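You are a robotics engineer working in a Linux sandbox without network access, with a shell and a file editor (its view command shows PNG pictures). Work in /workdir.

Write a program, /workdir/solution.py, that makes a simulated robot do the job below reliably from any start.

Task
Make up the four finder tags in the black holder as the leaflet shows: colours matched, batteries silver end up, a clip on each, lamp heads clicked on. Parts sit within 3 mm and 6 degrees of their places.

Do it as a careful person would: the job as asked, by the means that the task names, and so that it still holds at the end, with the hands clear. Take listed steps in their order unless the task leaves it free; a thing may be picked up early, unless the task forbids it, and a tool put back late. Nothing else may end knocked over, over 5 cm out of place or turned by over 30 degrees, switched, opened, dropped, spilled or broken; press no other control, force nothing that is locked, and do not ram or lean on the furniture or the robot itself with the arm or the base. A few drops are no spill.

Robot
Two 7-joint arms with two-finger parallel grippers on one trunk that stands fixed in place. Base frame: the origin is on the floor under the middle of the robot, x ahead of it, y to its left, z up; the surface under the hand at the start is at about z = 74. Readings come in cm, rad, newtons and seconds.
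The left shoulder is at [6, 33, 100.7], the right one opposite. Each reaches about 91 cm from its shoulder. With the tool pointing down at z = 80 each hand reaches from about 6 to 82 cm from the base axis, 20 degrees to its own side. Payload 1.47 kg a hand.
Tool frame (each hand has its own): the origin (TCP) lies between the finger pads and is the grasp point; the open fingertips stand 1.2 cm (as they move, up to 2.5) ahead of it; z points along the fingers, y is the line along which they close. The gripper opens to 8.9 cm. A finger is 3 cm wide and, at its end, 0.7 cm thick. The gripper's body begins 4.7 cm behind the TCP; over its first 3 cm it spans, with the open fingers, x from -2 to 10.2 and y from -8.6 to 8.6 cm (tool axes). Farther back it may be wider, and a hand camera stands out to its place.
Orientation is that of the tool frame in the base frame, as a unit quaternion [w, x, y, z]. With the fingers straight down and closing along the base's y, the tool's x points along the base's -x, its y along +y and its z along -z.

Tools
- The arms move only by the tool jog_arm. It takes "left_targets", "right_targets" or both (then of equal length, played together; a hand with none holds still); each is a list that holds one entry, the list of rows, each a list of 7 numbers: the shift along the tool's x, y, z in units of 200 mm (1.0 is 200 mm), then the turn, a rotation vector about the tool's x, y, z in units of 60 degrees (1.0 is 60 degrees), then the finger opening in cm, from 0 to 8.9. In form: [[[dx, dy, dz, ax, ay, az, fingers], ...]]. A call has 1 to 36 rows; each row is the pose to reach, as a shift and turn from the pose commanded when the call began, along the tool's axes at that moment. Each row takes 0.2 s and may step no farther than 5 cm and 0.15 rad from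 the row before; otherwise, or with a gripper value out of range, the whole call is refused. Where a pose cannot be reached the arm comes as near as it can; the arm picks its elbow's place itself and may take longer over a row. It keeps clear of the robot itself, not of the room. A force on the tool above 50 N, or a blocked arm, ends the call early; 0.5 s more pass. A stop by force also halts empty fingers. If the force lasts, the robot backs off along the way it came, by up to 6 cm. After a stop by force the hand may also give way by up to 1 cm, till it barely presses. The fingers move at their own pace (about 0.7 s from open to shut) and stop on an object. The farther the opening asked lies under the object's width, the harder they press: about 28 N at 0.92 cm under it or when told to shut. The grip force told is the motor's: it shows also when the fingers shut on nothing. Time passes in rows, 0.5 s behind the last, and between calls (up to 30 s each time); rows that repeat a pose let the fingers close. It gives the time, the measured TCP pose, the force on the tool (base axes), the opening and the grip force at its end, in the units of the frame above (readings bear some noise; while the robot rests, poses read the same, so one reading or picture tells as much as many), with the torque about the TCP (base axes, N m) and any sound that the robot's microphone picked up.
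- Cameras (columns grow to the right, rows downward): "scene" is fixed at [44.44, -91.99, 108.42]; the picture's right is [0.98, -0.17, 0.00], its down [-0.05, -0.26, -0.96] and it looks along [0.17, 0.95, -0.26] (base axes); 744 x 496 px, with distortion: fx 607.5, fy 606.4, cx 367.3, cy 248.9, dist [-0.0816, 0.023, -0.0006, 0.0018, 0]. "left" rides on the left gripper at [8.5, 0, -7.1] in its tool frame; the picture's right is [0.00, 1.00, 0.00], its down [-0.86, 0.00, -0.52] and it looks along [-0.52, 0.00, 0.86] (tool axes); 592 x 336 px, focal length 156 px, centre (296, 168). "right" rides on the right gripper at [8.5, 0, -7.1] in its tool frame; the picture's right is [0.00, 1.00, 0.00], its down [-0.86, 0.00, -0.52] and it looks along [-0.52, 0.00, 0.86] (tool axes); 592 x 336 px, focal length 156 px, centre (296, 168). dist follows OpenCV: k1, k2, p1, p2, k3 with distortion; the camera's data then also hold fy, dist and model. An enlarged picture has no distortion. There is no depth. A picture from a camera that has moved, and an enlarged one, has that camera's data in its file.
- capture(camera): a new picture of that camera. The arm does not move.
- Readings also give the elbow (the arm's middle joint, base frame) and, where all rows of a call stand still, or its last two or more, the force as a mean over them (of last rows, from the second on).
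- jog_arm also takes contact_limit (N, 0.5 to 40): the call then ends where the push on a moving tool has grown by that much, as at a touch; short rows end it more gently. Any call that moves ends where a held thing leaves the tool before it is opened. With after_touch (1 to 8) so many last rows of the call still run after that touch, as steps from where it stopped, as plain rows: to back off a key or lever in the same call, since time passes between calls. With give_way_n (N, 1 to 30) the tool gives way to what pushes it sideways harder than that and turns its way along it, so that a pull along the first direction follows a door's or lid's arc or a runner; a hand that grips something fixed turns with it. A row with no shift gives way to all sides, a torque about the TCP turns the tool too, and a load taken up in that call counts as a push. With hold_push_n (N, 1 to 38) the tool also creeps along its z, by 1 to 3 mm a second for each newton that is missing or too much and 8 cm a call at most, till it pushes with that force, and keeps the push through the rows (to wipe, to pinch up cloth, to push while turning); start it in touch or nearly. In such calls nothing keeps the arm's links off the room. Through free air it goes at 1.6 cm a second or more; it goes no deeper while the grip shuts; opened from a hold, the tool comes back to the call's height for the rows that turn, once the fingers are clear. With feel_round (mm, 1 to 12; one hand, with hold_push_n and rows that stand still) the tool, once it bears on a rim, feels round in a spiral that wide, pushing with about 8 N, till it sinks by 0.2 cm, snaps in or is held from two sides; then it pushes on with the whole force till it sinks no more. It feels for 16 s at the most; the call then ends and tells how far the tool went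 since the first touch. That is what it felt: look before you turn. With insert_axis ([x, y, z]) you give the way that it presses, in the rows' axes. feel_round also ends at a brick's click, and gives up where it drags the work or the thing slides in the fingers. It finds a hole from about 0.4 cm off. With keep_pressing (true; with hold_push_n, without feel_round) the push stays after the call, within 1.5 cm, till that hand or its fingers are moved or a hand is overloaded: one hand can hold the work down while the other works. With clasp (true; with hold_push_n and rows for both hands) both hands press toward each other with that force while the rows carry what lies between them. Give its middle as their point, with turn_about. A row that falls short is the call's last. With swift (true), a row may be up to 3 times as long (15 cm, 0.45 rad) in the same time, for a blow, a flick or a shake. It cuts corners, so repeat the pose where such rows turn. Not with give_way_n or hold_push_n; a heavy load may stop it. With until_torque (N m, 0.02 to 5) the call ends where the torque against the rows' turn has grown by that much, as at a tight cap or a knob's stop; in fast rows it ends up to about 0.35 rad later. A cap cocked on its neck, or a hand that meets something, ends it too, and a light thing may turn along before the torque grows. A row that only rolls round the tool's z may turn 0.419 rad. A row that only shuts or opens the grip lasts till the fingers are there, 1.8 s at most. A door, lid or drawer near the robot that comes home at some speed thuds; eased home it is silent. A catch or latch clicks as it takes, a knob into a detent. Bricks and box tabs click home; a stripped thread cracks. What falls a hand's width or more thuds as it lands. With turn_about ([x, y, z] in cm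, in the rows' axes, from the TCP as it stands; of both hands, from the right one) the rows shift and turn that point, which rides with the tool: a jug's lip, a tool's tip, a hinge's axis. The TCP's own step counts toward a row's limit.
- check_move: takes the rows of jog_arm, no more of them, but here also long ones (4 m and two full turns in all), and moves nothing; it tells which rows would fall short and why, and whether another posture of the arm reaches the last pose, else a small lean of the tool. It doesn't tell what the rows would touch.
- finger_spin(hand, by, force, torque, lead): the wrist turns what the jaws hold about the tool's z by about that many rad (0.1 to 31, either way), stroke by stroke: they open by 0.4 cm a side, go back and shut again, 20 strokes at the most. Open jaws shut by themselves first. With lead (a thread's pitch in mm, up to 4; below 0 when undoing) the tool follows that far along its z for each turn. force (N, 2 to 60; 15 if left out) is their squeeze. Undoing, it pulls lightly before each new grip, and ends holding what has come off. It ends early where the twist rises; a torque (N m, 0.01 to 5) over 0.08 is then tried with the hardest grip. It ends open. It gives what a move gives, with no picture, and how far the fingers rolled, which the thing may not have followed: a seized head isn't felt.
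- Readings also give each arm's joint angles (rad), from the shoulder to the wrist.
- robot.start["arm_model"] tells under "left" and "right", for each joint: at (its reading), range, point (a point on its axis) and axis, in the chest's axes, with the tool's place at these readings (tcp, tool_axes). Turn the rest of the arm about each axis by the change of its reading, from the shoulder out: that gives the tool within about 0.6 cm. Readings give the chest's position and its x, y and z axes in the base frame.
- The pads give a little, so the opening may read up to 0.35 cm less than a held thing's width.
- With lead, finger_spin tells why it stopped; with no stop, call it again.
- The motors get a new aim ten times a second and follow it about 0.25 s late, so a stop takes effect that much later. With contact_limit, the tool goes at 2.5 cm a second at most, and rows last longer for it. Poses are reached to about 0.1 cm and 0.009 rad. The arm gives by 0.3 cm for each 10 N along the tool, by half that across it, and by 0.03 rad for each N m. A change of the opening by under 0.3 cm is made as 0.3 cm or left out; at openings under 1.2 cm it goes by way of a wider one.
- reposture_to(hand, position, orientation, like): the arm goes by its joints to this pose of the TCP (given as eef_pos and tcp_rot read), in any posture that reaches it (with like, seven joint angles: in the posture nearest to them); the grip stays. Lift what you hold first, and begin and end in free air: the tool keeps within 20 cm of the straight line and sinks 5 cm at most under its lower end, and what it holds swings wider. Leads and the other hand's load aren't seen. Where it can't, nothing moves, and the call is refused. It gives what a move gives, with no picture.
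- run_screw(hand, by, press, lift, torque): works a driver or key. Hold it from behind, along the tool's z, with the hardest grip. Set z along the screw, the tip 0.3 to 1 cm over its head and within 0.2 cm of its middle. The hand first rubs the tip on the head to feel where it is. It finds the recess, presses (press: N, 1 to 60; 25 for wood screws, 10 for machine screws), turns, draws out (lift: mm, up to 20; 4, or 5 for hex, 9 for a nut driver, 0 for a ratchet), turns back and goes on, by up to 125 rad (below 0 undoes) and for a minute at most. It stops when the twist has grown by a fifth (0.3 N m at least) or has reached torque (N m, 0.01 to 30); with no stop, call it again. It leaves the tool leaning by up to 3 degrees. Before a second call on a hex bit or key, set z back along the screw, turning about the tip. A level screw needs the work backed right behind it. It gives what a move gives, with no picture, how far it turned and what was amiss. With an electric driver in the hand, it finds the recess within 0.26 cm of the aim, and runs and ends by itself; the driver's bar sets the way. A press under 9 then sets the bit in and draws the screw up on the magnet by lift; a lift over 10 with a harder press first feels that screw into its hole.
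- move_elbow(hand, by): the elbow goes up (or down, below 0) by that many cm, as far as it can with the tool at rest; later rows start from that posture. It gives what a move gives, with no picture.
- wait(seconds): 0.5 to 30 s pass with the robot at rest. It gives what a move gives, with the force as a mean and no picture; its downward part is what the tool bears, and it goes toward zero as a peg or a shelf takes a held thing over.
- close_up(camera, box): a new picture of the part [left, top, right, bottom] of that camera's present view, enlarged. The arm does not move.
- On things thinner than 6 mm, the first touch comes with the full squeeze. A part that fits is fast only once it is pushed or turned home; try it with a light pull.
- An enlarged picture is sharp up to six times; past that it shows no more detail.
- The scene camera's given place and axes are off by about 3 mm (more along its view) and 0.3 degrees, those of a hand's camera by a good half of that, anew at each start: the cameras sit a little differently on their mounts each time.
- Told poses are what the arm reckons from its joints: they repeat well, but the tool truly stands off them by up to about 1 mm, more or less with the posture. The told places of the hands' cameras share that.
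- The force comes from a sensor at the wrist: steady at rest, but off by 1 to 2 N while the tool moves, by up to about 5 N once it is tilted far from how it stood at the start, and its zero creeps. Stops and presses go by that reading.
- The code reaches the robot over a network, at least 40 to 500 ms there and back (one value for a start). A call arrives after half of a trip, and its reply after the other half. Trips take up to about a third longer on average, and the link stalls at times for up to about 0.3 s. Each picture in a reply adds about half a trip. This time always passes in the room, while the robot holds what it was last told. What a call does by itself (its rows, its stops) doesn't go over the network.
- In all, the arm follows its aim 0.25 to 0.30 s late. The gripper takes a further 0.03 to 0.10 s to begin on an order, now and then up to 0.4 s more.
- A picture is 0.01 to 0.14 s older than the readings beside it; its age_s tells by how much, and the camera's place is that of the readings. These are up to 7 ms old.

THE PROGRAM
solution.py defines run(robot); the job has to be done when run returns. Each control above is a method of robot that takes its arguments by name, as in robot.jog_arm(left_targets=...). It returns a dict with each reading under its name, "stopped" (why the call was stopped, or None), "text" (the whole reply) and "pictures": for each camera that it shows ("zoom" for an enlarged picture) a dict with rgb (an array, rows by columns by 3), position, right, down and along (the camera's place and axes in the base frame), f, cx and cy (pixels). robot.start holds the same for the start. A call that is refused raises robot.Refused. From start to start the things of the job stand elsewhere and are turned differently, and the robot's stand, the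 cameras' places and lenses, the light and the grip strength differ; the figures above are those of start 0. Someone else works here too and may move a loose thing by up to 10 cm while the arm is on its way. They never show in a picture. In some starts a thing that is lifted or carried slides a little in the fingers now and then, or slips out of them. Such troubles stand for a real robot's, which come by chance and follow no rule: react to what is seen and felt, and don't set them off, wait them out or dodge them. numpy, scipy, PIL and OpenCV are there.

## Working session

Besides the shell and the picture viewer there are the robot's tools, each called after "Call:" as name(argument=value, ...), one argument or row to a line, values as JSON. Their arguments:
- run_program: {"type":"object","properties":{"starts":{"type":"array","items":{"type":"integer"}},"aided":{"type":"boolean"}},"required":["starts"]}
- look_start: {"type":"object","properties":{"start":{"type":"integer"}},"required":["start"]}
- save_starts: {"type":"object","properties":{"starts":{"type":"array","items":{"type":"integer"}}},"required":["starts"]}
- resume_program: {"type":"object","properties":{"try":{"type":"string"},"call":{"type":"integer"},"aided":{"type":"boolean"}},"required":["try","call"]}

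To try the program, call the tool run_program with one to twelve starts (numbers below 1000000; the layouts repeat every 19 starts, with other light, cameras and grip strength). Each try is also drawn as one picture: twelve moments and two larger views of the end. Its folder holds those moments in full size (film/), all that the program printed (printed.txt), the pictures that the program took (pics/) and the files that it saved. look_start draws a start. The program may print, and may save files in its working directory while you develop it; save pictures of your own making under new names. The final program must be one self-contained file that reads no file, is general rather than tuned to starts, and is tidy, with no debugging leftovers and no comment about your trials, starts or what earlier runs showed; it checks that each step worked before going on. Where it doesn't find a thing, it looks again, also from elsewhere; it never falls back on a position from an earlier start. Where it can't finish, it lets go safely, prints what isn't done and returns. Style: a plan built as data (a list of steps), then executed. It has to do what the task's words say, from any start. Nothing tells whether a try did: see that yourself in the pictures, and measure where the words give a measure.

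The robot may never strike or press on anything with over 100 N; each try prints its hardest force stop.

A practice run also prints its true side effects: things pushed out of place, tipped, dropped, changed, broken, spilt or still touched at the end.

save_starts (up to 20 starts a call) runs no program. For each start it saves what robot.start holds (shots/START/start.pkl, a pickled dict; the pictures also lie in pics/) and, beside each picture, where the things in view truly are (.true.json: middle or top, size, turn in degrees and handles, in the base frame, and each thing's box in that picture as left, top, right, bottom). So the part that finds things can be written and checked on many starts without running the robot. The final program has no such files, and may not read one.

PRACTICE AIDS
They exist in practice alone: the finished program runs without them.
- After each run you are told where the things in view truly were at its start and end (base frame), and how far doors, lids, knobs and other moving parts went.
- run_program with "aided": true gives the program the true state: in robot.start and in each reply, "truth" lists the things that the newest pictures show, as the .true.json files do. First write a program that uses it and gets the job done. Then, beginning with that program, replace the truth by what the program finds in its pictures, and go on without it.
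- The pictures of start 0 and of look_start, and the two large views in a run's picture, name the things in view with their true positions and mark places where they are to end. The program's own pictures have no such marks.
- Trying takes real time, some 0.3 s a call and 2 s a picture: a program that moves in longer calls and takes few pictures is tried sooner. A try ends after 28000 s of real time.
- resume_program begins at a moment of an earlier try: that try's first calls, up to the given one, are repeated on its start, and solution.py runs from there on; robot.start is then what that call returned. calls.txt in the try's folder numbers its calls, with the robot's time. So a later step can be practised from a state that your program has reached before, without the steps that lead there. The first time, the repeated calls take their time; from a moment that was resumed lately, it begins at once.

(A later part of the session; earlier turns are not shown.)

```bash
cd /workdir && cat src/g_bench.py
```

```text
# ---------------------------------------------------------------- knowing the table and moving over it

SURVEY_SPOTS = ((0, 26), (-16, 26), (0, 3), (-16, 3), (-16, -20), (0, -20))
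SURVEY_SHIFTS = ((0, 0, 0), (-3, -14, 0), (-3, 14, 0), (5, 0, 0))
LOOKING_DOWN = frame(-EZ) @ turn(EY * 20 * DEG)
Load = namedtuple("Load", "part at width")


def box_round(point, radius):
    return point + radius * lattice(*[(-1, 1)] * 3) * 0.8


class Bench:
    """The two arms, and what is known of the things on the table."""

    def __init__(self, robot):
        self.robot = robot
        self.arms = [Arm(robot, side) for side in ("left", "right")]
        self.arm = self.load = self.ground = None
        self.holder, self.rack = Thing("holder", HOLDER), Thing("battery rack", RACK)
        self.fixtures = [self.holder, self.rack, Thing("peg board", PEG_BOARD)]
        self.parts = [Thing(f"{colour} {kind.name}", kind.shape, colour)
                      for kind in (BARRELS, HEADS) for colour in COLOURS]
        self.parts += [Thing(kind.name, kind.shape) for kind in (BATTERIES, CLIPS) for _ in COLOURS]

    def things(self, *without):
        return [thing for thing in self.fixtures + self.parts if thing.at is not None and thing not in without]

    def terrain(self, *without):
        return Terrain(self.ground, self.things(*without))

    def lose(self, part):
        note("lost", part.name)  #dev
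        if part.at is not None:
            part.last_seen = part.middle
        part.at, part.sure, part.tag = None, False, None

    # ---- moving

    def park(self, arm):
        arm.reposture(pose((25, 0, 102) + 55 * arm.outward, frame(-EZ)))

    def rise(self):
        """Straight up, till the hand may swing about freely."""
        arm = self.arm
        lift = max(self.terrain().lift(arm.tool[None], self.carried())[0] + 6,
                   self.ground.level + 16 - apply(arm.tool, self.carried())[:, 2].min())
        if lift > 0.5:
            arm.go(shifted(arm.tool, lift * EZ), pace=4.0, loosely=True)

    def use(self, arm):
        """Only one arm is over the table at a time.  Its camera is calibrated when it first gets there."""
        if arm is self.arm:
            return
        if self.arm:
            self.rise()
            self.park(self.arm)
        self.arm = arm
        if not arm.calibrated:
            self.travel(pose(self.holder.at[:3, 3] + (-17, 0, 22) + 18 * arm.outward, LOOKING_DOWN), loosely=True)
            arm.calibrate()
            arm.tint = arm.view().tint_at(apply(self.holder.at, lattice(np.arange(-20, 4, 0.5), range(-20, 21), [0])))

    def carried(self):
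        """Points on the hand and on what it holds, in the tool's frame."""
        points = hand_points(round(max(self.arm.opening, self.arm.width), 1))
        return np.vstack([points, apply(self.load.at, self.load.part.shape.points)]) if self.load else points

    def tallest(self):
        """How high a part may stand that someone has put in the way; a load is carried no higher than need be."""
        if not self.load:
            return BARREL_TOP
        return max((BARREL_TOP if part.at is None else part.points[:, 2].max() - self.ground.level
                    for part in self.parts if not part.tag and part is not self.load.part), default=0)

    def route(self, target):
        """Poses that lead to right above the target, at the lowest safe height."""
        arm, points = self.arm, self.carried()
        joints = arm.chain.solve(np.array([arm.tool, shifted(target, 3 * EZ)]))[0]
        distance, swing = gap(arm.tool, target)[0], np.abs(joints[1] - joints[0])
        shares = np.linspace(0, 1, int(max(distance / 2.5, swing.max() / 0.15)) + 2)
        route = np.array([between(arm.tool, target, share) for share in shares])
        if swing[6] > 1.5 or swing[4] > 0.8:
            swung = arm.chain.forward(joints[0] + np.outer(shares, joints[1] - joints[0]))[0]
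            route[1:-1, :3, :3] = swung[1:-1, :3, :3]
        unknown = self.tallest() if np.linalg.norm((target - arm.tool)[:2, 3]) > 12 else 0
        heights = route[:, 2, 3] + np.maximum(self.terrain().lift(route, points, unknown), 0)
        heights = np.max([heights, np.r_[heights[1:], 0], np.r_[0, heights[:-1]]], axis=0)
        route[:, 2, 3] = np.minimum(np.maximum.accumulate(heights), np.maximum.accumulate(heights[::-1])[::-1])
        return route

    def travel(self, target, loosely=False):
        """Up, across and down to the target.  A long way with an empty hand is gone by the joints."""
        arm = self.arm
        joints = arm.chain.solve(shifted(target, 3 * EZ)[None])[0][0]
        awkward = abs(arm.joints[2]) > 0.5 or abs(joints[0] - arm.joints[0]) > 0.45 or abs(joints[6]) > 2.2
        pace = 2.5 if self.load else 4.0
        if self.load or not awkward or gap(arm.tool, target)[0] < 3:
            with contextlib.suppress(FellShort):
                arm.go(*self.route(target), target, pace=pace)
                return
            note("  fell short; swing")  #dev
        self.swing_over(target)
        arm.go(*self.route(target), target, pace=pace, loosely=loosely)

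    def swing_over(self, target):
        """Get into the usual posture, in free air above the target."""
        self.rise()
        lift = max(self.route(target)[:, 2, 3].max() + 5 - target[2, 3],
                   self.ground.level + 16 - apply(target, self.carried())[:, 2].min())
        inward = unit((self.arm.chain.points[0] - target[:3, 3]) * (1, 1, 0))
        for more in (0, 7, 14):
            above = np.array([shifted(target, (lift + more) * EZ + back * inward) for back in range(0, 25, 4)])
            with contextlib.suppress(self.robot.Refused):
                self.arm.reposture(above[np.isfinite(self.arm.chain.solve(above)[1]).argmax()])
                return
            note("  swing refused")  #dev

    # ---- looking

    def viewpoint(self, point, distance, slants, target=None, unlike=None):
        """An arm and its tool pose for a look at a point, from a direction unlike a given one."""
        lines = [np.sin(slant) * heading(angle) - np.cos(slant) * EZ for slant in np.array(slants) * DEG
                 for angle in (np.arange(0, 360, 30) * DEG if slant else [0])]
        others = self.things(target)
        tools, costs = [], []
        for line in lines:
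            eye = point - distance * line
            cost = 2 * abs(angle_between(line, -EZ) - slants[0] * DEG)
            if target:
                hiders = in_the_way(eye, point, target.shape.radius, others)
                cost += 6 * (1 - unhidden(eye, target.points[::23], hiders).mean())
            if unlike is not None:
                cost += 8 * max(40 * DEG - angle_between(line, unlike), 0)
            for roll, lean in itertools.product(np.arange(-90, 91, 30) * DEG, (8 * DEG, 24 * DEG)):
                rotation = frame(line, heading(roll)) @ turn(EY * lean)
                tools.append(pose(eye - rotation @ MOUNT[:3, 3], rotation))
                costs.append(cost + 0.8 * abs(roll) + 0.5 * lean)
        tools, costs = np.array(tools), np.array(costs)
        points = hand_points(WIDEST)[::3]
        costs += slant_cost(tools) + 20 * np.maximum(self.terrain().lift(tools, points), 0)
        costs += 20 * np.maximum(self.ground.level + 7.5 - tools[:, 2, 3] - 2.5 * tools[:, 2, 2], 0)
        totals = np.array([costs + arm.chain.solve(tools)[1] + 1.5 * (arm is not self.arm) for arm in self.arms])
        side, best = np.unravel_index(totals.argmin(), totals.shape)
        if totals[side, best] > 25:
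            raise OutOfReach("there is no place to look from")
        return self.arms[side], tools[best]

    def look_from(self, arm, tool):
        self.use(arm)
        self.travel(tool, loosely=True)

    def look_down(self, spots, size):
        """Views from high above of the stretches of table round some spots, as far as they can be reached."""
        for spot in spots:
            with contextlib.suppress(OutOfReach):
                self.look_from(*self.viewpoint(spot, 30, (0, 12, 24)))
                yield self.arm.view(spot + lattice([-size[0], size[0]], [-size[1], size[1]], [0]))

    def close_views(self, point, radius, target=None, slants=(25, 12, 38, 0)):
        """Two enlarged views of a place, from different sides."""
        views = []
        for _ in range(2):
            unlike = unit(point - views[0].eye) if views else None
            self.look_from(*self.viewpoint(point, 19.5, slants, target, unlike))
            views.append(self.arm.view(box_round(point, radius)))
        return views

    def inspect(self, part):
        """Look closely at how a loose part lies; returns whether it is there."""
        spot, others, views = part.middle, self.things(part), []
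        with contextlib.suppress(OutOfReach):
            views = self.close_views(spot, part.shape.radius + 1.5, part)
        quality, at = pin_down(part, views, spot, self.ground.level, others)
        if views and quality < CLEAR_FIT:
            quality, at = max((quality, at), judge(part, views, part.at, ANYHOW, 0.3, others), key=lambda item: item[0])
        if part.shape is CLIP and quality > FAIR_FIT:
            quality, at, plain = find_tail(part, views, at, others)
            if not plain:
                views += self.close_views(spot, part.shape.radius + 1.5, part, slants=(50, 38, 25))
                quality, at, _ = find_tail(part, views, at, others)
        note("inspect", part.name, quality, at)  #dev
        if quality > FAIR_FIT:
            part.at, part.sure = at, True
        else:
            self.lose(part)
        return part.at is not None

    def find(self, like, views, low, high):
        """Search a region for the missing parts like this one, and look closely where the views leave a doubt."""
        missing = [part for part in self.parts if part.name == like.name and part.at is None]
        ground, top = self.ground, self.holder.points
        spots = spots_of(like, views, low, high, ground.level, ground, self.things())[:6 + 2 * len(missing)]
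        spots += spots_of(like, views, top.min(axis=0), top.max(axis=0), top[:, 2].max(), ground, self.things())[:3]
        doubtful = []
        for spot in spots:
            quality, at = pin_down(like, views, spot, ground.level, self.things())
            note("find", like.name, spot, quality)  #dev
            if quality > CLEAR_FIT:
                missing.pop(0).at = at
            elif quality > 0.35:
                doubtful.append((quality, at))
            if not missing:
                return
        for _, at in sorted(doubtful, key=lambda item: -item[0])[:len(missing) + 2]:
            if missing and all(np.linalg.norm(apply(at, like.shape.middle) - part.middle) > 0.8
                               for part in self.parts if part.at is not None):
                missing[0].at = at
                if self.inspect(missing[0]):
                    missing.pop(0)
                else:
                    missing[0].last_seen = None

    def find_holder(self):
        """Find the holder roughly in the first pictures, or else in new ones from elsewhere."""
        views = [arm.first_view for arm in self.arms]
        for arm, y in zip(self.arms[::-1] * 2 + [None], (-5, 10, -30, 35, None)):
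            if self.place_holder(views, (25, -55), (95, 55)):
                return
            if arm:
                arm.reposture(pose((45, y, START_LEVEL + 28), LOOKING_DOWN))
                views = [arm.view()]
                self.park(arm)
        raise Trouble("the holder is not to be seen")

    def place_holder(self, views, low, high):
        quality, at = search(self.holder, views, headings(HOLDER, np.eye(4), 4 * DEG), np.r_[low[:2], START_LEVEL],
                             np.r_[high[:2], START_LEVEL], 0.6, (1, 1, 0.3, 0.001, 0.001, 0.5), [])
        note("holder", quality, at)  #dev
        if quality > FAIR_FIT:
            self.holder.at = pose(at[:3, 3], frame(EZ, at[:3, 0]))
        return quality > FAIR_FIT

    def survey(self, shift=(0, 0, 0)):
        """Look over the whole table; the first time, also chart it."""
        spots = apply(self.holder.at, [(x, y, 0) for x, y in SURVEY_SPOTS]) + shift
        low, high = spots.min(axis=0) - (14, 14, 0), spots.max(axis=0) + (16, 22, 0)
        views, wide = [], []
        for view in self.look_down(spots, (14, 25)):
            views.append(view)
            if not self.ground.charted and view.eye[0] > spots[:, 0].mean():
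                wide.append(self.arm.view())
        if self.ground.charted:
            self.take_stock(views, low, high)
            return
        if not self.place_holder(views, low, high):
            self.holder.at = None
            raise Trouble("the holder is not where it seemed to be")
        self.ground = Ground(self.holder)
        self.find_boards(views, low, high)
        self.ground.chart(views + wide, self.things())
        self.take_stock(views, low, high)
        self.ground.chart(views + wide, self.things())

    def take_stock(self, views, low, high):
        """Keep what still lies as known in these views, and search a region for the rest."""
        self.find_boards(views, low, high)
        for part in self.gone(views):
            self.lose(part)
        self.find_racked_batteries(views)
        for part in {part.name: part for part in self.parts if part.at is None}.values():
            self.find(part, views, low, high)

    def find_boards(self, views, low, high):
        """The battery rack and the peg board, unless they are seen to stand where they did."""
        spread, level = (1, 1, 0.05, 0.002, 0.002, 0.5), self.ground.level
        for board in self.fixtures[1:]:
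            known = self.things(board)
            if board.at is None or judge(board, views, board.at, spread, 0.2, known)[0] < FAIR_FIT:
                quality, at = search(board, views, headings(board.shape, np.eye(4), 5 * DEG)[:36],
                                     np.r_[low[:2], level], np.r_[high[:2], level], 0.5, spread, known, tries=3)
                note(board.name, quality, at)  #dev
                board.at = at if quality > (FAIR_FIT if board.at is None else CLEAR_FIT) else board.at

    def find_racked_batteries(self, views):
        batteries = [part for part in self.parts if part.shape is BATTERY]
        for y in ROW_PLACES if self.rack.at is not None else ():
            place = self.rack.at @ pose((0, y, RACK_FLOOR))
            missing = [part for part in batteries if part.at is None]
            if missing and all(part.at is None or shape_gap(BATTERY, part.at, place)[0] > 1 for part in batteries):
                flipped = place @ pose(BATTERY_TOP * EZ, turn(EX * np.pi))
                quality, at = best_fit(missing[0], views, (place, flipped), (0.1, 0.1, 0.05, 0.04, 0.04, 1), 0.15,
                                       self.things())
                note("racked", quality, at)  #dev
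                missing[0].at = at if quality > 0.4 else None

    def gone(self, views):
        """The loose parts in whose places the views show something else."""
        gone = []
        for part in self.parts:
            if part.at is not None and not part.tag:
                near = [view for view in views if view.scale(part.middle) > 6]
                paints, count = agreement(part, part.at, near, self.things(part))
                if count > 12 and paints < 0.3: note("  weak", part.name, paints, count)  #dev
                if count > 22 and paints < (0.1 if part.colour else -0.25):
                    gone.append(part)
        return gone

    def review(self):
        """Check in a wide view that the loose parts round the hand still lie where they did."""
        gone = self.gone([self.arm.view()])
        for part in gone:
            self.lose(part)
        if gone:
            raise Trouble(f"the {gone[0].name} has been moved")

    def find_lost(self):
        """Look for the parts that have gone, first round where they were and then everywhere."""
        for part in self.parts:
            if part.at is None and part.last_seen is not None:
                spot, part.last_seen = np.r_[part.last_seen[:2], self.ground.level], None
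                views = list(self.look_down(spot + lattice([-3], [-7, 7], [0]), (15, 22)))
                self.take_stock(views, spot - (15, 20, 0), spot + (15, 20, 0))
                if part.at is None:
                    self.survey()
```

```bash
cd /workdir && cat src/h_hands.py
```

```text
# ---------------------------------------------------------------- taking and fitting parts

HOVER, SQUEEZE = 4.5, 0.95
FIRM_PUSH, LONGEST_TURN = 30, 60 * DEG
SEATED = (0.15, 0.15, 0.06, 0.03, 0.03, 0.15)
PECKS = ((0, 0), (0, 0), (1, 0), (-1, 0), (0, 1), (0, -1), (2, 0), (-2, 0),
         (1, 1), (-1, -1), (1, -1), (-1, 1), (3, 0), (-3, 0), (2, 1), (-2, -1), (2, -1), (-2, 1), (0, 2), (0, -2))


class Hands(Bench):
    """What the hands do with a part."""

    def fitted(self, kind, colour):
        return next((part for part in self.parts if part.shape is kind.shape and part.tag == colour), None)

    def seat(self, kind, colour):
        """The thing that takes a part, and the part's final pose in that thing's frame."""
        if kind is BARRELS:
            return self.holder, pose((0, HOLE_PLACES[colour], HOLE_FLOOR))
        barrel = self.fitted(BARRELS, colour)
        if kind is CLIPS:
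            return barrel, pose(BARREL_SHOULDER * EZ, turn(EZ * np.pi))
        return barrel, pose((BARREL_FLOOR if kind is BATTERIES else BARREL_SHOULDER + RING_HEIGHT) * EZ)

    def release_pose(self, kind, colour):
        """Where a part is let go; a battery slides the last stretch down its barrel."""
        base, place = self.seat(kind, colour)
        return base.at @ (pose((BARREL_TOP - kind.mouth) * EZ) if kind is BATTERIES else place)

    def terrain_round(self, part, at, *without):
        """The terrain for a hand on a part at a pose; it stays outside what a clip or head slips over."""
        inner = [other for other in self.parts if other.tag and other.at is not None and other.shape is not CLIP
                 and part.shape in (CLIP, HEAD) and np.linalg.norm((other.at - at)[:2, 3]) < 0.8]
        return self.terrain(part, *inner, *without)

    def arm_costs(self):
        return {arm: 0.5 * (arm is not self.arm) for arm in self.arms}

    def options(self, part, *without, breadth=4000, terrain=None):
        return pick_options(part, terrain or self.terrain_round(part, part.at, *without), self.arm_costs(), breadth)

    # ---- taking

    def track(self, part, tool):
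        """Check a part's pose from where the hand is; returns the tool pose that goes with it."""
        view = self.arm.view(box_round(part.middle, part.shape.radius + 0.6))
        at, support, count = fit([part.shape], [view], part.at, (0.3, 0.3, 0.06, 0.025, 0.025, 0.2), 0.2, self.things(part))
        note("track", part.name, support, count, apply(at, part.shape.middle) - part.middle, gap(at, part.at)[1] / DEG)  #dev
        if support < 0.4 or not same_pose(part.shape, at, part.at, 0.6, 12 * DEG):
            part.doubted = True
            raise Trouble(f"the {part.name} does not lie as it did")
        moved = at @ inverse(part.at) @ tool
        part.at = at
        return shifted(moved, max(tool[2, 3] - 0.03 - moved[2, 3], 0) * EZ)

    def pick(self, move):
        arm, part, width = move.arm, move.part, move.grip.width
        self.use(arm)
        arm.width = width + move.slack
        self.travel(shifted(move.tool, HOVER * EZ))
        self.review()
        tool = self.track(part, move.tool)
        arm.go(shifted(tool, (HOVER - 0.5) * EZ))
        arm.follow(arm.line([shifted(tool, 0.6 * EZ)], 0.5) + arm.line_from(shifted(tool, 0.6 * EZ), [tool], 0.2),
                   contact_limit=6)
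        if gap(arm.tool, tool)[0] > 0.3:
            part.doubted = True
            raise Trouble(f"the fingers met something beside the {part.name}")
        tool = self.track(part, tool)
        aside = (tool[:3, 3] - arm.tool[:3, 3]) @ tool[:3, 1]
        if abs(aside) > 0.06:
            arm.go(shifted(arm.tool, aside * tool[:3, 1]), pace=0.3)
        arm.set_fingers(width - SQUEEZE)
        held = inverse(arm.tool) @ part.at
        held = shifted(held, (apply(move.grip.part, part.shape.middle) - apply(held, part.shape.middle))[1] * EY)
        self.load, part.at, part.sure = Load(part, held, width), None, False
        if not width - 0.6 < arm.opening < width + 0.3:
            part.doubted = True
            self.let_go()
            raise Trouble(f"the fingers did not close on the {part.name} as they should")
        self.measure_load()

    def holds(self):
        return self.arm.opening > self.load.width - 0.6

    def load_box(self):
        part, at, _ = self.load
        return box_round(apply(self.arm.tool @ at, part.shape.middle), part.shape.radius + 0.5)

    def measure_load(self, view=None, thorough=False):
        """Find how the held part sits in the fingers now; returns whether it was seen well."""
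        part, at, width = self.load
        if not self.holds():
            raise Trouble(f"the {part.name} has slipped out of the fingers")
        view = view or self.arm.view(self.load_box())
        found = fit_held(part.shape, view, at, self.things(), thorough)
        note("load", part.name, found.support, found.count, apply(found.at, part.shape.middle) - apply(at, part.shape.middle), turn_vector(found.at[:3, :3] @ at[:3, :3].T) / DEG, held_truth(view, part, found.at))  #dev
        if found.support > 0.45:
            self.load = Load(part, found.at, width)
        return found.support > 0.45

    def let_go(self):
        """Open the fingers a little and go straight up."""
        arm, (part, at, width) = self.arm, self.load
        part.at, self.load = arm.tool @ at, None
        arm.set_fingers(max(width, arm.opening) + 0.8)
        arm.go(shifted(arm.tool, 1.5 * EZ), shifted(arm.tool, 5.5 * EZ), pace=1.2, loosely=True)

    # ---- putting aside

    def free_places(self, part, rests=None, height=0.05):
        """Poses in which to let a part go over a free stretch of the table; its first two rests are the handy ones."""
        ground = self.ground
        room = ground.room(self.things(part))[::10, ::10]
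        spots = ground.corner + np.dstack([*np.meshgrid(*map(np.arange, room.shape[::-1])), 0 * room])
        scores = np.minimum(room, 6) - 0.04 * np.linalg.norm(spots - apply(self.holder.at, (-18, 0, 0)), axis=2)
        handy = [at for rest in rests or RESTS[part.shape][:2] for at in headings(part.shape, rest, 30 * DEG)
                 if at[0, 2] >= 0.45 * np.hypot(*at[:2, 2]) - 1e-6
                 and (part.shape is not CLIP or abs(at[2, 2]) < 0.99 or at[0, 0] < 0.1)]
        places = []
        for _ in range(3):
            spot = spots[np.unravel_index(scores.argmax(), scores.shape)]
            scores[np.linalg.norm(spots - spot, axis=2) < 9] = -9
            places += [spun(part.shape, shifted(at, spot + height * EZ), 30) for at in handy]
        return np.concatenate(places)

    def put_aside(self, goals):
        """Put the held part down at one of the goals, or else just as it hangs from the hand.

        It is let go a little above the table if the fingers are in the way.
        """
        arm, (part, at, width), terrain = self.arm, self.load, self.terrain()
        hanging = self.free_places(part, [resting(part.shape, at[2, :3])])
        for places, raised in itertools.product((goals, hanging), (0, 0.3, 0.8, 1.6)):
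            cost, index = best_setting(arm, at, width, places + pose(raised * EZ) - np.eye(4), terrain)
            if np.isfinite(cost):
                break
        else:
            raise Trouble(f"there is no way to put the {part.name} down")
        self.travel(shifted(places[index] @ inverse(at), (2.5 + raised) * EZ))
        self.measure_load(thorough=True)
        tool = places[index] @ inverse(self.load.at)
        lowest = apply(tool, hand_points(round(arm.opening, 1)))[:, 2].min()
        tool = shifted(tool, max(self.ground.level + 0.2 - lowest, 0) * EZ)
        arm.go(shifted(tool, 1.2 * EZ), pace=1.0)
        arm.follow(arm.line([tool], 0.15), contact_limit=4)
        part.asides += 1
        part.doubted = True
        self.let_go()

    def push(self, move):
        """Slide a part that the fingers can't get round into the open."""
        arm, part = move.arm, move.part
        self.use(arm)
        arm.width = 0
        self.travel(shifted(move.tool, HOVER * EZ))
        self.review()
        part.asides += 1
        part.sure, part.doubted = False, True
        arm.follow(arm.line([move.tool], 0.3), contact_limit=4)
        if gap(arm.tool, move.tool)[0] < 0.5:
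            arm.nudge(move.shift, 0.25, contact_limit=5)
            part.at = shifted(part.at, (arm.tool - move.tool)[:3, 3] * (1, 1, 0) - 0.5 * unit(move.shift))
            arm.nudge(-0.6 * unit(move.shift))
        arm.go(shifted(arm.tool, 6 * EZ), pace=1.2, loosely=True)

    # ---- fitting

    def stand_off(self, tool, base, mouth):
        """A tool pose near the given one that shows the base clearly, and the held part against the bare table."""
        part, at, width = self.load
        back = unit(np.cross(tool[:3, 1], EZ))
        poses = np.array([shifted(tool, up * EZ + away * back + side * tool[:3, 1])
                          for up, away, side in itertools.product((0, 3), (5, 0, -3, -6, -9), (0, -5, 5))])
        poses[:, 2, 3] += np.maximum(self.terrain().lift(poses, self.carried()), 0)
        costs = self.arm.chain.solve(poses)[1] + 0.1 * np.linalg.norm(poses[:, :3, 3] - tool[:3, 3], axis=1)
        for k, at_tool in enumerate(poses):
            eye, load = (at_tool @ self.arm.mount)[:3, 3], Thing("load", part.shape, at=at_tool @ at)
            hand = Thing("hand", hand_shape(round(width, 1)), at=at_tool)
            edges = apply(base.at, base.shape.edges(apply(inverse(base.at), eye))[0])
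            edges = edges[np.linalg.norm(edges - mouth, axis=1) < 4.5]
            costs[k] += 6 * (1 - unhidden(eye, edges, [hand, load] + in_the_way(eye, mouth, 3, self.things(base))).mean())
            rays = load.points[::17] - eye
            behind = eye + rays * ((self.ground.level - eye[2]) / np.minimum(rays[:, 2:], -0.1))
            bare = self.ground.bare[self.ground.cells(behind)] & unhidden(eye, behind, [self.holder])
            costs[k] += 2.5 * (1 - bare.mean())
        note("  stand off", poses[costs.argmin()][:3, 3] - tool[:3, 3], costs.min())  #dev
        return poses[costs.argmin()]

    def measure_base(self, base, view, least):
        """Find where the holder or a barrel stands, as this camera sees it from here; returns whether it does."""
        part, at, _ = self.load
        others = self.things(base) + [Thing("load", part.shape, at=view.tool @ at)]
        found = fit_closely(base, view, SEATED[:3] + (0.002, 0.002, 0.003) if base is self.holder else SEATED, others)
        note("base", base.name, found.support, found.count, apply(found.at, base.shape.middle) - base.middle, found.at[:2, 2] / DEG)  #dev
        if found.support < least or found.count < 25:
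            return False
        base.at = found.at if base is self.holder else self.upright(found.at)
        return True

    def upright(self, at):
        """A barrel's pose, turned about its axis so that it faces as the holder does."""
        return pose(at[:3, 3], frame(at[:3, 2], self.holder.at[:3, 0]))

    def best_spin(self, kind, colour, inertia):
        """How a held part is best turned about its axis when it is fitted."""
        part, at, width = self.load
        goal = self.release_pose(kind, colour)
        goals = spun(kind.shape, goal)
        cost, index = best_setting(self.arm, at, width, goals, self.terrain_round(part, goal), inertia)
        note("  setting", cost, index)  #dev
        if not np.isfinite(cost):
            raise Trouble(f"the {part.name} can't be fitted as it is held")
        return inverse(goal) @ goals[index]

    def insert(self, kind, colour):
        """Bring the held part over its seat, feel it in and let go."""
        arm, part, base = self.arm, self.load.part, self.seat(kind, colour)[0]
        goal = self.release_pose(kind, colour) @ self.best_spin(kind, colour, 0.1)
        mouth, clear = apply(goal, kind.mouth * EZ), kind.mouth + kind.overhang + 1
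        self.travel(self.stand_off(shifted(goal @ inverse(self.load.at), clear * EZ), base, mouth))
        if not self.measure_load(thorough=True):
            raise Trouble(f"it is not clear how the {part.name} is held")
        if not self.measure_base(base, arm.view(box_round(mouth - 1.5 * EZ, 4.5 if kind is BARRELS else 3.2)), 0.45):
            base.doubted = True
            raise Trouble(f"the {base.name} is not where it was")
        spin = self.best_spin(kind, colour, 1.5)
        goal = self.release_pose(kind, colour) @ spin
        tool = goal @ inverse(self.load.at)
        self.travel(shifted(tool, clear * goal[:3, 2]))
        if arm.follow(arm.line([shifted(tool, (kind.mouth + 0.4) * goal[:3, 2])], 0.2), contact_limit=4):
            arm.nudge(0.4 * goal[:3, 2])
        arm.snapped = False
        if not any(self.peck(kind, colour, spin, offset) for offset in PECKS):
            raise Trouble(f"the {part.name} did not go in")
        part.tag = colour
        self.let_go()
        part.clicked = kind is HEADS and arm.snapped

    def peck(self, kind, colour, spin, offset):
        """Aim anew from just over the seat, and try it lightly; returns whether the part went in.

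        offset is a trial shift along and across the line of sight, in units of the part's play.
        """
        arm, part = self.arm, self.load.part
        mouth = apply(self.release_pose(kind, colour), kind.mouth * EZ)
        view = arm.view(np.vstack([self.load_box(), box_round(mouth - EZ, 2.5)]))
        if not self.measure_load(view):
            raise Trouble(f"it is not clear how the {part.name} is held")
        self.measure_base(self.seat(kind, colour)[0], view, 0.6)
        goal = self.release_pose(kind, colour) @ spin
        axes = frame(goal[:3, 2], mouth - view.eye)
        axis, tool = axes[:, 2], shifted(goal @ inverse(self.load.at), kind.play * axes[:, :2] @ offset)

        def short():
            return (arm.tool - tool)[:3, 3] @ axis

        arm.align(shifted(tool, max(short(), kind.mouth + 0.3) * axis), axis)
        note("  start error", offset, (arm.tool - tool)[:3, 3] @ axes, gap(arm.tool, tool)[1] / DEG)  #dev
        beyond = 0 if kind is BATTERIES else 0.35
        arm.nudge(-(short() + beyond) * axis, 0.1, contact_limit=kind.touch)
        note("  short", (arm.tool - tool)[:3, 3] @ axes)  #dev
        if 0.3 < short() < kind.mouth - 0.45:
            arm.nudge(-(short() + beyond) * axis, 0.1, contact_limit=10)
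            note("  short after push", (arm.tool - tool)[:3, 3] @ axes)  #dev
        if not self.holds():
            raise Trouble(f"the {part.name} has slipped out of the fingers")
        if short() < (0.35 if kind is HEADS else 0.45):
            return True
        arm.nudge(max(kind.mouth + 0.35 - short(), 0.3) * axis, 0.2)
        return False

    def press_pose(self, head):
        """An arm, and the tool pose at which its shut fingertips touch the top of a head."""
        top, tools, costs = apply(head.at, HEAD_TOP * EZ), [], []
        for angle, lean in itertools.product(np.arange(0, 360, 30) * DEG, np.array([0, 12, -12, 24, -24, 36]) * DEG):
            rotation = frame(-EZ, heading(angle)) @ turn(EY * lean)
            lower_edge = -np.sign(round(rotation[2, 0], 3))
            tools.append(pose(top - rotation @ (lower_edge, 0, tip_reach(0)), rotation))
            costs.append(8 * abs(lean))
        tools = np.array(tools)
        raised = tools + pose(EZ) - np.eye(4)
        costs += self.terrain().cost(raised, hand_points(0))
        totals = np.array([costs + arm.chain.solve(raised)[1] + 1.5 * (arm is not self.arm) for arm in self.arms])
        side, best = np.unravel_index(totals.argmin(), totals.shape)
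        if not np.isfinite(totals[side, best]):
            raise OutOfReach(f"the {head.name} can't be pressed from above")
        return self.arms[side], tools[best]

    def click(self, head):
        """Press a head from above with the shut fingertips, ever harder till it snaps home."""
        arm, touching = self.press_pose(head)
        self.use(arm)
        arm.width, arm.snapped = 0, False
        self.travel(shifted(touching, EZ))
        unloaded = arm.force[2]
        arm.nudge(-1.8 * EZ, 0.15, contact_limit=3)
        for _ in range(20):
            head.clicked = arm.snapped or arm.force[2] - unloaded > FIRM_PUSH
            height = arm.tool[2, 3] - touching[2, 3]
            if head.clicked or height < -0.8:
                break
            arm.follow([shifted(touching, (height - 0.35) * EZ)] * 2)
        note("  pressed down", arm.snapped, arm.force, (arm.tool - touching)[:3, 3], touching)  #dev
        arm.go(shifted(arm.tool, 6 * EZ), pace=1.0, loosely=True)

    def twist(self, clip):
        """By how much a clip at this pose is turned from having its tail over the colour patch."""
        tail = -clip[:3, 0] @ self.holder.at[:3, :3]
        return np.arctan2(tail[1], tail[0])

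    def straighten(self, clip):
        """Turn a fitted clip round its barrel's neck, or the whole tag once its head is on."""
        part = self.fitted(HEADS, clip.tag) or clip
        terrain = self.terrain_round(part, part.at)

        def turned(tool, at):
            return turned_about(tool, at[:3, 3], -np.clip(self.twist(at), -LONGEST_TURN, LONGEST_TURN) * EZ)

        def cost(move):
            end = turned(move.tool, clip.at)[None]
            return move.cost + terrain.cost(end, hand_points(3.4))[0] + move.arm.chain.solve(end)[1][0]

        moves = [move for move in self.options(part) if move.grip.part[2, 2] < -0.6 and not move.grip.rough]
        if not moves:
            raise OutOfReach("a clip can't be straightened")
        self.pick(min(moves[:40], key=cost))
        arm = self.arm
        end = turned(arm.aim, arm.tool @ self.load.at if part is clip else clip.at)
        arm.follow(arm.line([end], 0.5), contact_limit=15)
        self.let_go()
```

```bash
cd /workdir && cat src/i_job.py; cat dev/devhooks.py
```

```text
# ---------------------------------------------------------------- the job

EASY, HARD, DEAREST = 5.0, 9.0, 22.0
MOST_TWIST = 3.5 * DEG
MOST_ASIDES, ROUNDS = 7, 24
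Step = namedtuple("Step", "action kind colour patient", defaults=(None, None, True))


class Later(Exception):
    """A step is best left till others have made room."""


class Hopeless(Exception):
    """Trying a step again will not help."""


class Job(Hands):
    """The steps of the job.  An action does the next thing that its step needs, and tells whether it is done."""

    # ---- choosing what to take, and how

    def loose(self, kind, colour):
        """The parts that would do for a tag; the table is searched till there is one."""
        for shift in SURVEY_SHIFTS + (None,):
            parts = [part for part in self.parts if part.shape is kind.shape and part.at is not None
                     and not part.tag and part.colour in (None, colour)]
            if parts:
                return parts
            if shift:
                self.survey(shift)
        raise Hopeless(f"no {kind.name} for the {colour} tag is to be seen")

    def choose(self, kind, colour, patient):
        """The next move for a step, and whether it fits the part or only puts one aside."""
        goal = self.release_pose(kind, colour)
        parts = sorted(self.loose(kind, colour), key=lambda part: gap(part.at, goal)[0] - 100 * part.sure)
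        best, options = None, {}
        for part in parts:
            options[part] = self.options(part, breadth=900 if patient else 4000)
            best = self.fitting(part, options[part], goal, best.cost if best else DEAREST) or best
            if best and best.cost < EASY:
                return best, True
        note("  not easy", best and best.cost, [len(o) and round(float(o[0].cost), 1) for o in options.values()])  #dev
        if patient:
            raise Later()
        aside = None
        for part in parts:
            limit = aside.cost if aside else best.cost - 4 if best else DEAREST
            move = self.aside(part, options[part], limit, anyhow=not best)
            if move and (not best or self.cost_after(move, goal) < best.cost - 2):
                aside = move
        cost = (aside or best).cost if aside or best else DEAREST
        if cost > HARD:
            aside = self.clear_round(parts, goal, cost - 3) or self.push_free(parts, cost - HARD) or aside
        if not (aside or best):
            for part in parts:
                part.doubted = True
            raise Trouble(f"there is no way to take a {kind.name} for the {colour} tag")
        return (aside, False) if aside else (best, True)

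    def fitting(self, part, options, goal, limit):
        """The best move by which a part is fitted straight away."""
        exact = [move for move in options if not move.grip.rough]
        return best_move(exact, spun(part.shape, goal), self.terrain_round(part, goal), limit)

    def aside(self, part, options, limit, anyhow=False):
        """The best move that lays a part down handily.

        If anyhow, it may also be let go early, turned only part of the way, or just taken to where there is room.
        """
        if not options or part.asides >= MOST_ASIDES:
            return None
        ways = [(None, 0.05, 0)]
        if anyhow:
            ways += [(None, 0.8, 3), ([resting(part.shape, -part.at[2, :3])], 0.05, 6 + 3 * part.asides)]
            ways += [(RESTS[CLIP][:5], height, 4 + 3 * height) for height in (0.8, 1.6) if part.shape is CLIP]
        best = None
        for rests, height, extra in ways:
            move = best_move(options, self.free_places(part, rests, height), self.terrain(part), limit - extra)
            if move:
                best, limit = move, move.cost + extra
        return best

    def cost_after(self, move, goal):
        """What it will cost to bring a part to its goal once a move has put it aside."""
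        part = move.part
        index = best_setting(move.arm, move.grip.part, move.grip.width, move.goals, self.terrain(part))[1]
        laid = Thing(part.name, part.shape, part.colour, move.goals[index])
        then = self.fitting(part, self.options(laid, part), goal, DEAREST)
        return then.cost if then else DEAREST

    def neighbours(self, point, radius):
        """The loose parts round a point, the nearest first."""
        distances = {part: np.linalg.norm((part.middle - point)[:2]) for part in self.parts
                     if part.at is not None and not part.tag and part.shape is not BATTERY}
        return sorted((part for part in distances if distances[part] < radius), key=distances.get)

    def clear_round(self, parts, goal, limit):
        """A move that takes away a loose part, if one of these could then be had for less than limit."""
        for part in parts:
            near = [other for other in self.neighbours(part.middle, 8) if other is not part]
            freed = self.options(part, *near) if near else []
            if self.fitting(part, freed, goal, limit) or self.aside(part, freed, limit):
                for other in near:
                    move = self.aside(other, self.options(other), limit)
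                    if move:
                        return move
        return None

    def push_free(self, parts, limit):
        """A push that brings one of these parts into the open, if it costs less than limit."""
        pushes = [best_push(part, self.things(part), self.ground, self.arm_costs())
                  for part in parts if part.asides < MOST_ASIDES]
        return min((push for push in pushes if push and push.cost < limit), key=lambda push: push.cost, default=None)

    def clear_hole(self, colour, patient):
        """A move that takes away a clip or a head which a tag in this hole would box in."""
        tags = {other: Thing("tag", TAG_ROOM, at=self.holder.at @ pose(HOLE_PLACES[other] * EY))
                for other in COLOURS if other == colour or self.fitted(BARRELS, other)}
        barrels = [part for part in self.parts if part.shape is BARREL]
        for part in self.neighbours(tags[colour].middle, 8):
            if part.shape is not BARREL:
                terrain = Terrain(self.ground, self.things(part, *barrels) + list(tags.values()))
                later = self.aside(part, self.options(part, terrain=terrain), DEAREST)
                cost = later.cost if later else DEAREST
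                note("  near the hole", part.name, cost)  #dev
                move = self.aside(part, self.options(part), cost - 1.5) if cost > EASY else None
                if move:
                    return move
                if not later and patient:
                    raise Later()
        return None

    # ---- checking

    def verify(self, part, view=None):
        """See that a fitted part sits as it should, and mend what can be mended in place."""
        kind, colour = KINDS[part.shape], part.tag
        base, place = self.seat(kind, colour)
        part.at = home = base.at @ place
        part.sure, others = False, self.things(part)

        def is_home(quality, at):
            off = (at - home)[:3, 3] if kind is CLIPS else apply(at, part.shape.middle) - part.middle
            note("verify", part.name, quality, off, self.twist(at) / DEG if kind is CLIPS else "")  #dev
            return quality > 0.42 and np.hypot(*off[:2]) < 0.45 and abs(off[2]) < (0.9 if kind is BATTERIES else 0.45)

        def is_twisted(at):
            return kind is CLIPS and abs(self.twist(at)) > MOST_TWIST * (1.3 if self.fitted(HEADS, colour) else 1)

        def measure(views, heights):
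            starts = [shifted(home, up * EZ) for up in heights]
            quality, at = best_fit(part, views, starts, (0.15, 0.15, 0.2, 0.03, 0.03, 0.2), 0.2, others)
            return find_tail(part, views, at, others) if kind is CLIPS else (quality, at, True)

        quality, at, plain = measure([view or self.arm.view(box_round(part.middle, part.shape.radius + 1))], [0])
        if not (is_home(quality, at) and plain) or is_twisted(at):
            views = self.close_views(part.middle, part.shape.radius + 2, part, slants=(40, 30, 50, 15))
            quality, at, _ = measure(views, np.arange(0, kind.mouth + 0.8, 0.35))
            if not is_home(quality, at):
                fault = f"the {kind.name} does not sit in the {colour} tag"
                if any(other.clicked for other in self.parts if other.tag == colour):
                    raise Hopeless(fault)
                for other in self.parts:
                    if other is part or (kind is BARRELS and other.tag == colour):
                        self.lose(other)
                if quality > FAIR_FIT:
                    part.at, part.sure = at, True
                raise Trouble(fault)
        part.at = self.upright(at) if kind is BARRELS else at
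        part.sure = part.clicked if kind is HEADS else not is_twisted(at)
        if not part.sure:
            part.mends += 1
            if part.mends > 6:
                raise Hopeless(f"the {kind.name} of the {colour} tag can't be set right")
            (self.click if kind is HEADS else self.straighten)(part)

    # ---- after trouble

    def recover(self):
        """Free the hand, and learn how things lie now."""
        if self.load:
            self.free_hand()
        if self.holder.doubted:
            self.holder.doubted = self.ground.charted = False
            self.survey()
        for part in self.parts:
            doubted, part.doubted = part.doubted and part.at is not None, False
            if doubted and part.tag:
                self.verify(part)
            elif doubted:
                self.inspect(part)
        self.find_lost()

    def free_hand(self):
        arm, (part, at, width) = self.arm, self.load
        arm.follow([arm.tool] * 2)
        if part.tag:
            self.let_go()
        elif self.holds():
            arm.go(shifted(arm.tool, 3 * EZ), pace=0.5, loosely=True)
            self.put_aside(self.free_places(part))
        else:
            fell, kind, self.load = arm.tool @ at, KINDS[part.shape], None
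            arm.set_fingers(width + 0.8)
            arm.go(shifted(arm.tool, 4 * EZ), loosely=True)
            part.last_seen = fell[:3, 3]
            for colour in [part.colour] if part.colour else COLOURS:
                if self.ready(kind, colour) and not self.fitted(kind, colour) \
                        and np.linalg.norm((fell - self.release_pose(kind, colour))[:2, 3]) < 1.5:
                    part.tag = colour
                    self.verify(part)

    # ---- the actions

    def look_round(self, step):
        if self.holder.at is None:
            self.arm = None
            for arm in self.arms:
                self.park(arm)
            self.find_holder()
            self.ground = Ground(self.holder)
        self.survey()
        return True

    def ready(self, kind, colour):
        """Whether a tag is ready for a part: a head shuts it for good, so all else must be there first."""
        before = {BARREL: [], HEAD: [BARRELS, BATTERIES, CLIPS]}.get(kind.shape, [BARRELS])
        return self.holder.at is not None and all(self.fitted(other, colour) for other in before)

    def fit(self, step):
        kind, colour = step.kind, step.colour
        if not self.ready(kind, colour):
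            raise Hopeless(f"the {colour} tag is not ready for its {kind.name}")
        part = self.fitted(kind, colour)
        if part:
            self.verify(part)
            return part.sure
        move = self.clear_hole(colour, step.patient) if kind is BARRELS else None
        move, fits = (move, False) if move else self.choose(kind, colour, step.patient)
        if move.part.shape is CLIP and not move.part.sure:
            self.inspect(move.part)
            return False
        if isinstance(move, Push):
            note("PUSH", colour, move.part.name, move.arm.side, move.cost, move.tool, move.shift)  #dev
            self.push(move)
            return False
        note("MOVE", colour, move.part.name, move.arm.side, "fit" if fits else "aside", move.cost, move.tool, "lean", np.degrees(np.arctan2(move.grip.part[0, 2], -move.grip.part[2, 2])), move.slack, "spin", np.degrees(np.arcsin(move.grip.part[1, 0])))  #dev
        self.pick(move)
        if fits:
            self.insert(kind, colour)
        else:
            self.put_aside(move.goals)
        return False

    def check(self, step):
        """Look at a tag that should be made up as far as a kind of part, and make good what it lacks."""
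        kinds = list(KINDS.values())
        kinds = kinds[:kinds.index(step.kind) + 1]
        for kind in kinds:
            if not self.fitted(kind, step.colour):
                self.fit(Step(Job.fit, kind, step.colour, patient=False))
                return False
        shown = [self.fitted(kind, step.colour) for kind in kinds[-2:]]
        clip = self.fitted(CLIPS, step.colour)
        self.look_from(*self.viewpoint(clip.middle, 19.5, (40, 30, 50, 15), clip))
        view = self.arm.view(np.vstack([box_round(part.middle, part.shape.radius + 0.5) for part in shown]))
        for part in shown:
            self.verify(part, view)
            if not part.sure:
                return False
        return True

    def carry_out(self, step):
        troubles = []
        for _ in range(ROUNDS):
            try:
                self.recover()
                if step.action(self, step):
                    return
            except (Later, Hopeless):
                raise
            except Exception as trouble:
                note("TROUBLE", trouble, "" if isinstance(trouble, Trouble) else "BUG " + traceback.format_exc())  #dev
                troubles.append(str(trouble)[:100])
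                if troubles.count(troubles[-1]) > 4:
                    raise Hopeless(troubles[-1]) from trouble
                print(f"{troubles[-1]}; trying again")
        raise Hopeless("a step went wrong too often")

    def withdraw(self):
        """Put down what is still held, and take the hands away from the work."""
            if self.load:
                self.free_hand()
        with contextlib.suppress(Trouble, self.robot.Refused):
            if self.load:
                self.arm.nudge(-30 * EZ, 0.5, contact_limit=4)
                self.let_go()
            if self.arm:
                self.rise()
                self.look_from(*self.viewpoint(self.holder.middle, 38, (25, 12, 38)))

    def report(self):
        lacking = [f"{kind.name} of the {colour} tag" for colour in COLOURS for kind in KINDS.values()
                   if not (self.fitted(kind, colour) and self.fitted(kind, colour).sure)]
        print("Not done: " + ", ".join(lacking) if lacking else "All four tags are made up.")


PLAN = ([Step(Job.look_round)]
        + [Step(Job.fit, kind, colour) for kind in (BARRELS, BATTERIES, CLIPS) for colour in COLOURS]
        + [Step(Job.check, CLIPS, colour) for colour in COLOURS]
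        + [Step(Job.fit, HEADS, colour) for colour in COLOURS]
        + [Step(Job.check, HEADS, colour) for colour in COLOURS])


def execute(job, plan):
    """Carry out the steps in order; one that is put off goes behind the others of its stage."""
    steps = list(plan)
    while steps:
        step = steps.pop(0)
        try:
            job.carry_out(step)
        except Later:
            stage = sum(other.action is step.action and other.kind is step.kind for other in steps)
            steps.insert(stage, step._replace(patient=False))
        except Hopeless as reason:
            note("HOPELESS", reason)  #dev
            print(reason)


def run(robot):
    job = Job(robot)
    DEV['job'] = job  #dev
    try:
        execute(job, PLAN)
    finally:
        job.withdraw()
        job.report()


# ---------------------------------------------------------------- development hooks
import pickle, time, os, traceback
DEV = dict(n=0, calls=0, t0=time.time(), truth=None, live=False)
def fmt(a):
    if isinstance(a, np.ndarray):
        if a.shape == (4, 4): return fmt(a[:3, 3]) + 'z' + fmt(a[:3, 2]) + 'x' + fmt(a[:3, 0])
        return '[' + ' '.join('%.3f' % v if abs(v) < 10 else '%.2f' % v for v in a.ravel()) + ']'
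    if isinstance(a, (float, np.floating)): return '%.3f' % a
    return str(a)
def note(*a):
    line = ' '.join(fmt(x) for x in a)
    if line.startswith(('TROUBLE', 'HOPELESS')): DEV['troubles'] = DEV.get('troubles', 0) + (1 if line[0] == 'T' else 10)
    if DEV['live']:
        with open('log.txt', 'a') as f: print(line, file=f)
    elif DEV.get('echo', True): print(line)
def keep(view, picture, arm):
    view.number = DEV['n']; DEV['n'] += 1
    if DEV['live']:
        pickle.dump(dict(picture=picture, mount=arm.mount, opening=arm.opening, tint=arm.tint, side=arm.side, truth=DEV['truth'], state=state()), open('v%03d.pkl' % view.number, 'wb'))
        note('   view', view.number, 'f', int(view.focal))
def state():
    j = DEV.get('job')
    return j and dict(at=[t.at for t in j.fixtures + j.parts], tag=[t.tag for t in j.fixtures + j.parts], extra=[{k: v for k, v in t.__dict__.items() if k not in ('shape', 'at', 'tag')} for t in j.fixtures + j.parts], load=j.load and (j.parts.index(j.load.part), j.load.at, j.load.width))
def restore(robot, n):
    """A job in the state it had at view n of the resumed try."""
    job = Job(robot); DEV['job'] = job; run = '/workdir/runs/' + RESUME
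    for k in range(n + 1):
        d = pickle.load(open('%s/v%03d.pkl' % (run, k), 'rb')); arm = job.arms[d['side'] == 'right']
        arm.mount, arm.tint = d['mount'], d['tint']; arm.calibrated = not np.allclose(arm.mount, MOUNT)
    st = d['state']; job.arm = arm
    for t, at, tag in zip(job.fixtures + job.parts, st['at'], st['tag']): t.at, t.tag = at, tag
    for t, ex in zip(job.fixtures + job.parts, st.get('extra', ())): t.__dict__.update(ex)
    for a in job.arms: a.read(robot.now); a.width = a.opening
    if st['load']: job.load = Load(job.parts[st['load'][0]], *st['load'][1:]); arm.width = job.load.width - SQUEEZE
    job.ground = Ground(job.holder)
    if os.path.exists(run + '/ground.npz'): job.ground.__dict__.update(np.load(run + '/ground.npz')); job.ground.charted = True; keep_ground(job.ground)
    return job
def keep_ground(g):
    if DEV['live']: np.savez_compressed('ground.npz', top=g.top, bare=g.bare, clutter=g.clutter, corner=g.corner)
def held_truth(view, part, at):
    w = view.tool @ at; p = part.shape.points @ w[:3, :3].T + w[:3, 3]; c = apply(w, part.shape.middle)
    ts = [t for t in DEV['truth'] or () if t['name'].endswith(KINDS[part.shape].name)]
    if not ts: return ''
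    t = min(ts, key=lambda t: np.linalg.norm(t['centre'] - c))
    return 'true-est(tool) ' + fmt((t['centre'] - c) @ view.tool[:3, :3]) + ' tilt %s vs %.1f' % (t['tilt'], np.degrees(np.arccos(np.clip(w[2, 2], -1, 1))))
class Guard(BaseException): pass
class Logged:
    def __init__(s, robot):
        s.robot = robot; s.start = robot.start; s.Refused = robot.Refused; DEV['live'] = True; DEV['truth'] = robot.start.get('truth')
        pickle.dump(robot.start, open('start.pkl', 'wb'))
    @classmethod
    def resumed(cls, robot, run):
        s = cls(robot); s.now = robot.start; s.start = pickle.load(open('/workdir/runs/%s/start.pkl' % run, 'rb')); pickle.dump(s.start, open('start.pkl', 'wb')); return s
    def __getattr__(s, name):
        def call(**kw):
            DEV['calls'] += 1
            if DEV['calls'] == 1150 or (DEV.get('troubles', 0) > 9 and not DEV.get('cut')): DEV['cut'] = True; raise Guard()
            r = getattr(s.robot, name)(**kw)
            if r.get('truth'): DEV['truth'] = r['truth']
            if name not in ('capture', 'close_up', 'check_move'):
                h = kw.get('hand') or ('left' if 'left_targets' in kw else 'right')
                rows = kw.get(h + '_targets', [[]])[0]
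                extra = [l for l in r['text'].split('\n') if not l.startswith(('left_', 'right_', 'chest', 'time', 'truth', 'left joints', 'right joints'))]
                note('   #%d' % DEV['calls'], name[:3], h[0], len(rows), {k: v for k, v in kw.items() if k not in ('hand', 'position', 'orientation', 'like') and 'targets' not in k} or '', 't', r['time'], r[h + '_eef_pos'], 'w', r[h + '_opening'], 'g', r[h + '_grip_force'], 'F', r[h + '_contact_force'], 'q', np.round(r[h + '_joint angles'], 2).tolist(), r['stopped'] or '', ' | '.join(extra)[:300])
            return r
        return call
_run = run
def run(robot):
    try: _run(Logged.resumed(robot, globals()['RESUME']) if 'RESUME' in globals() else Logged(robot))
    except Guard: print('cut by the dev guard')
    finally: note('real seconds', time.time() - DEV['t0'], 'cpu', time.process_time())
```

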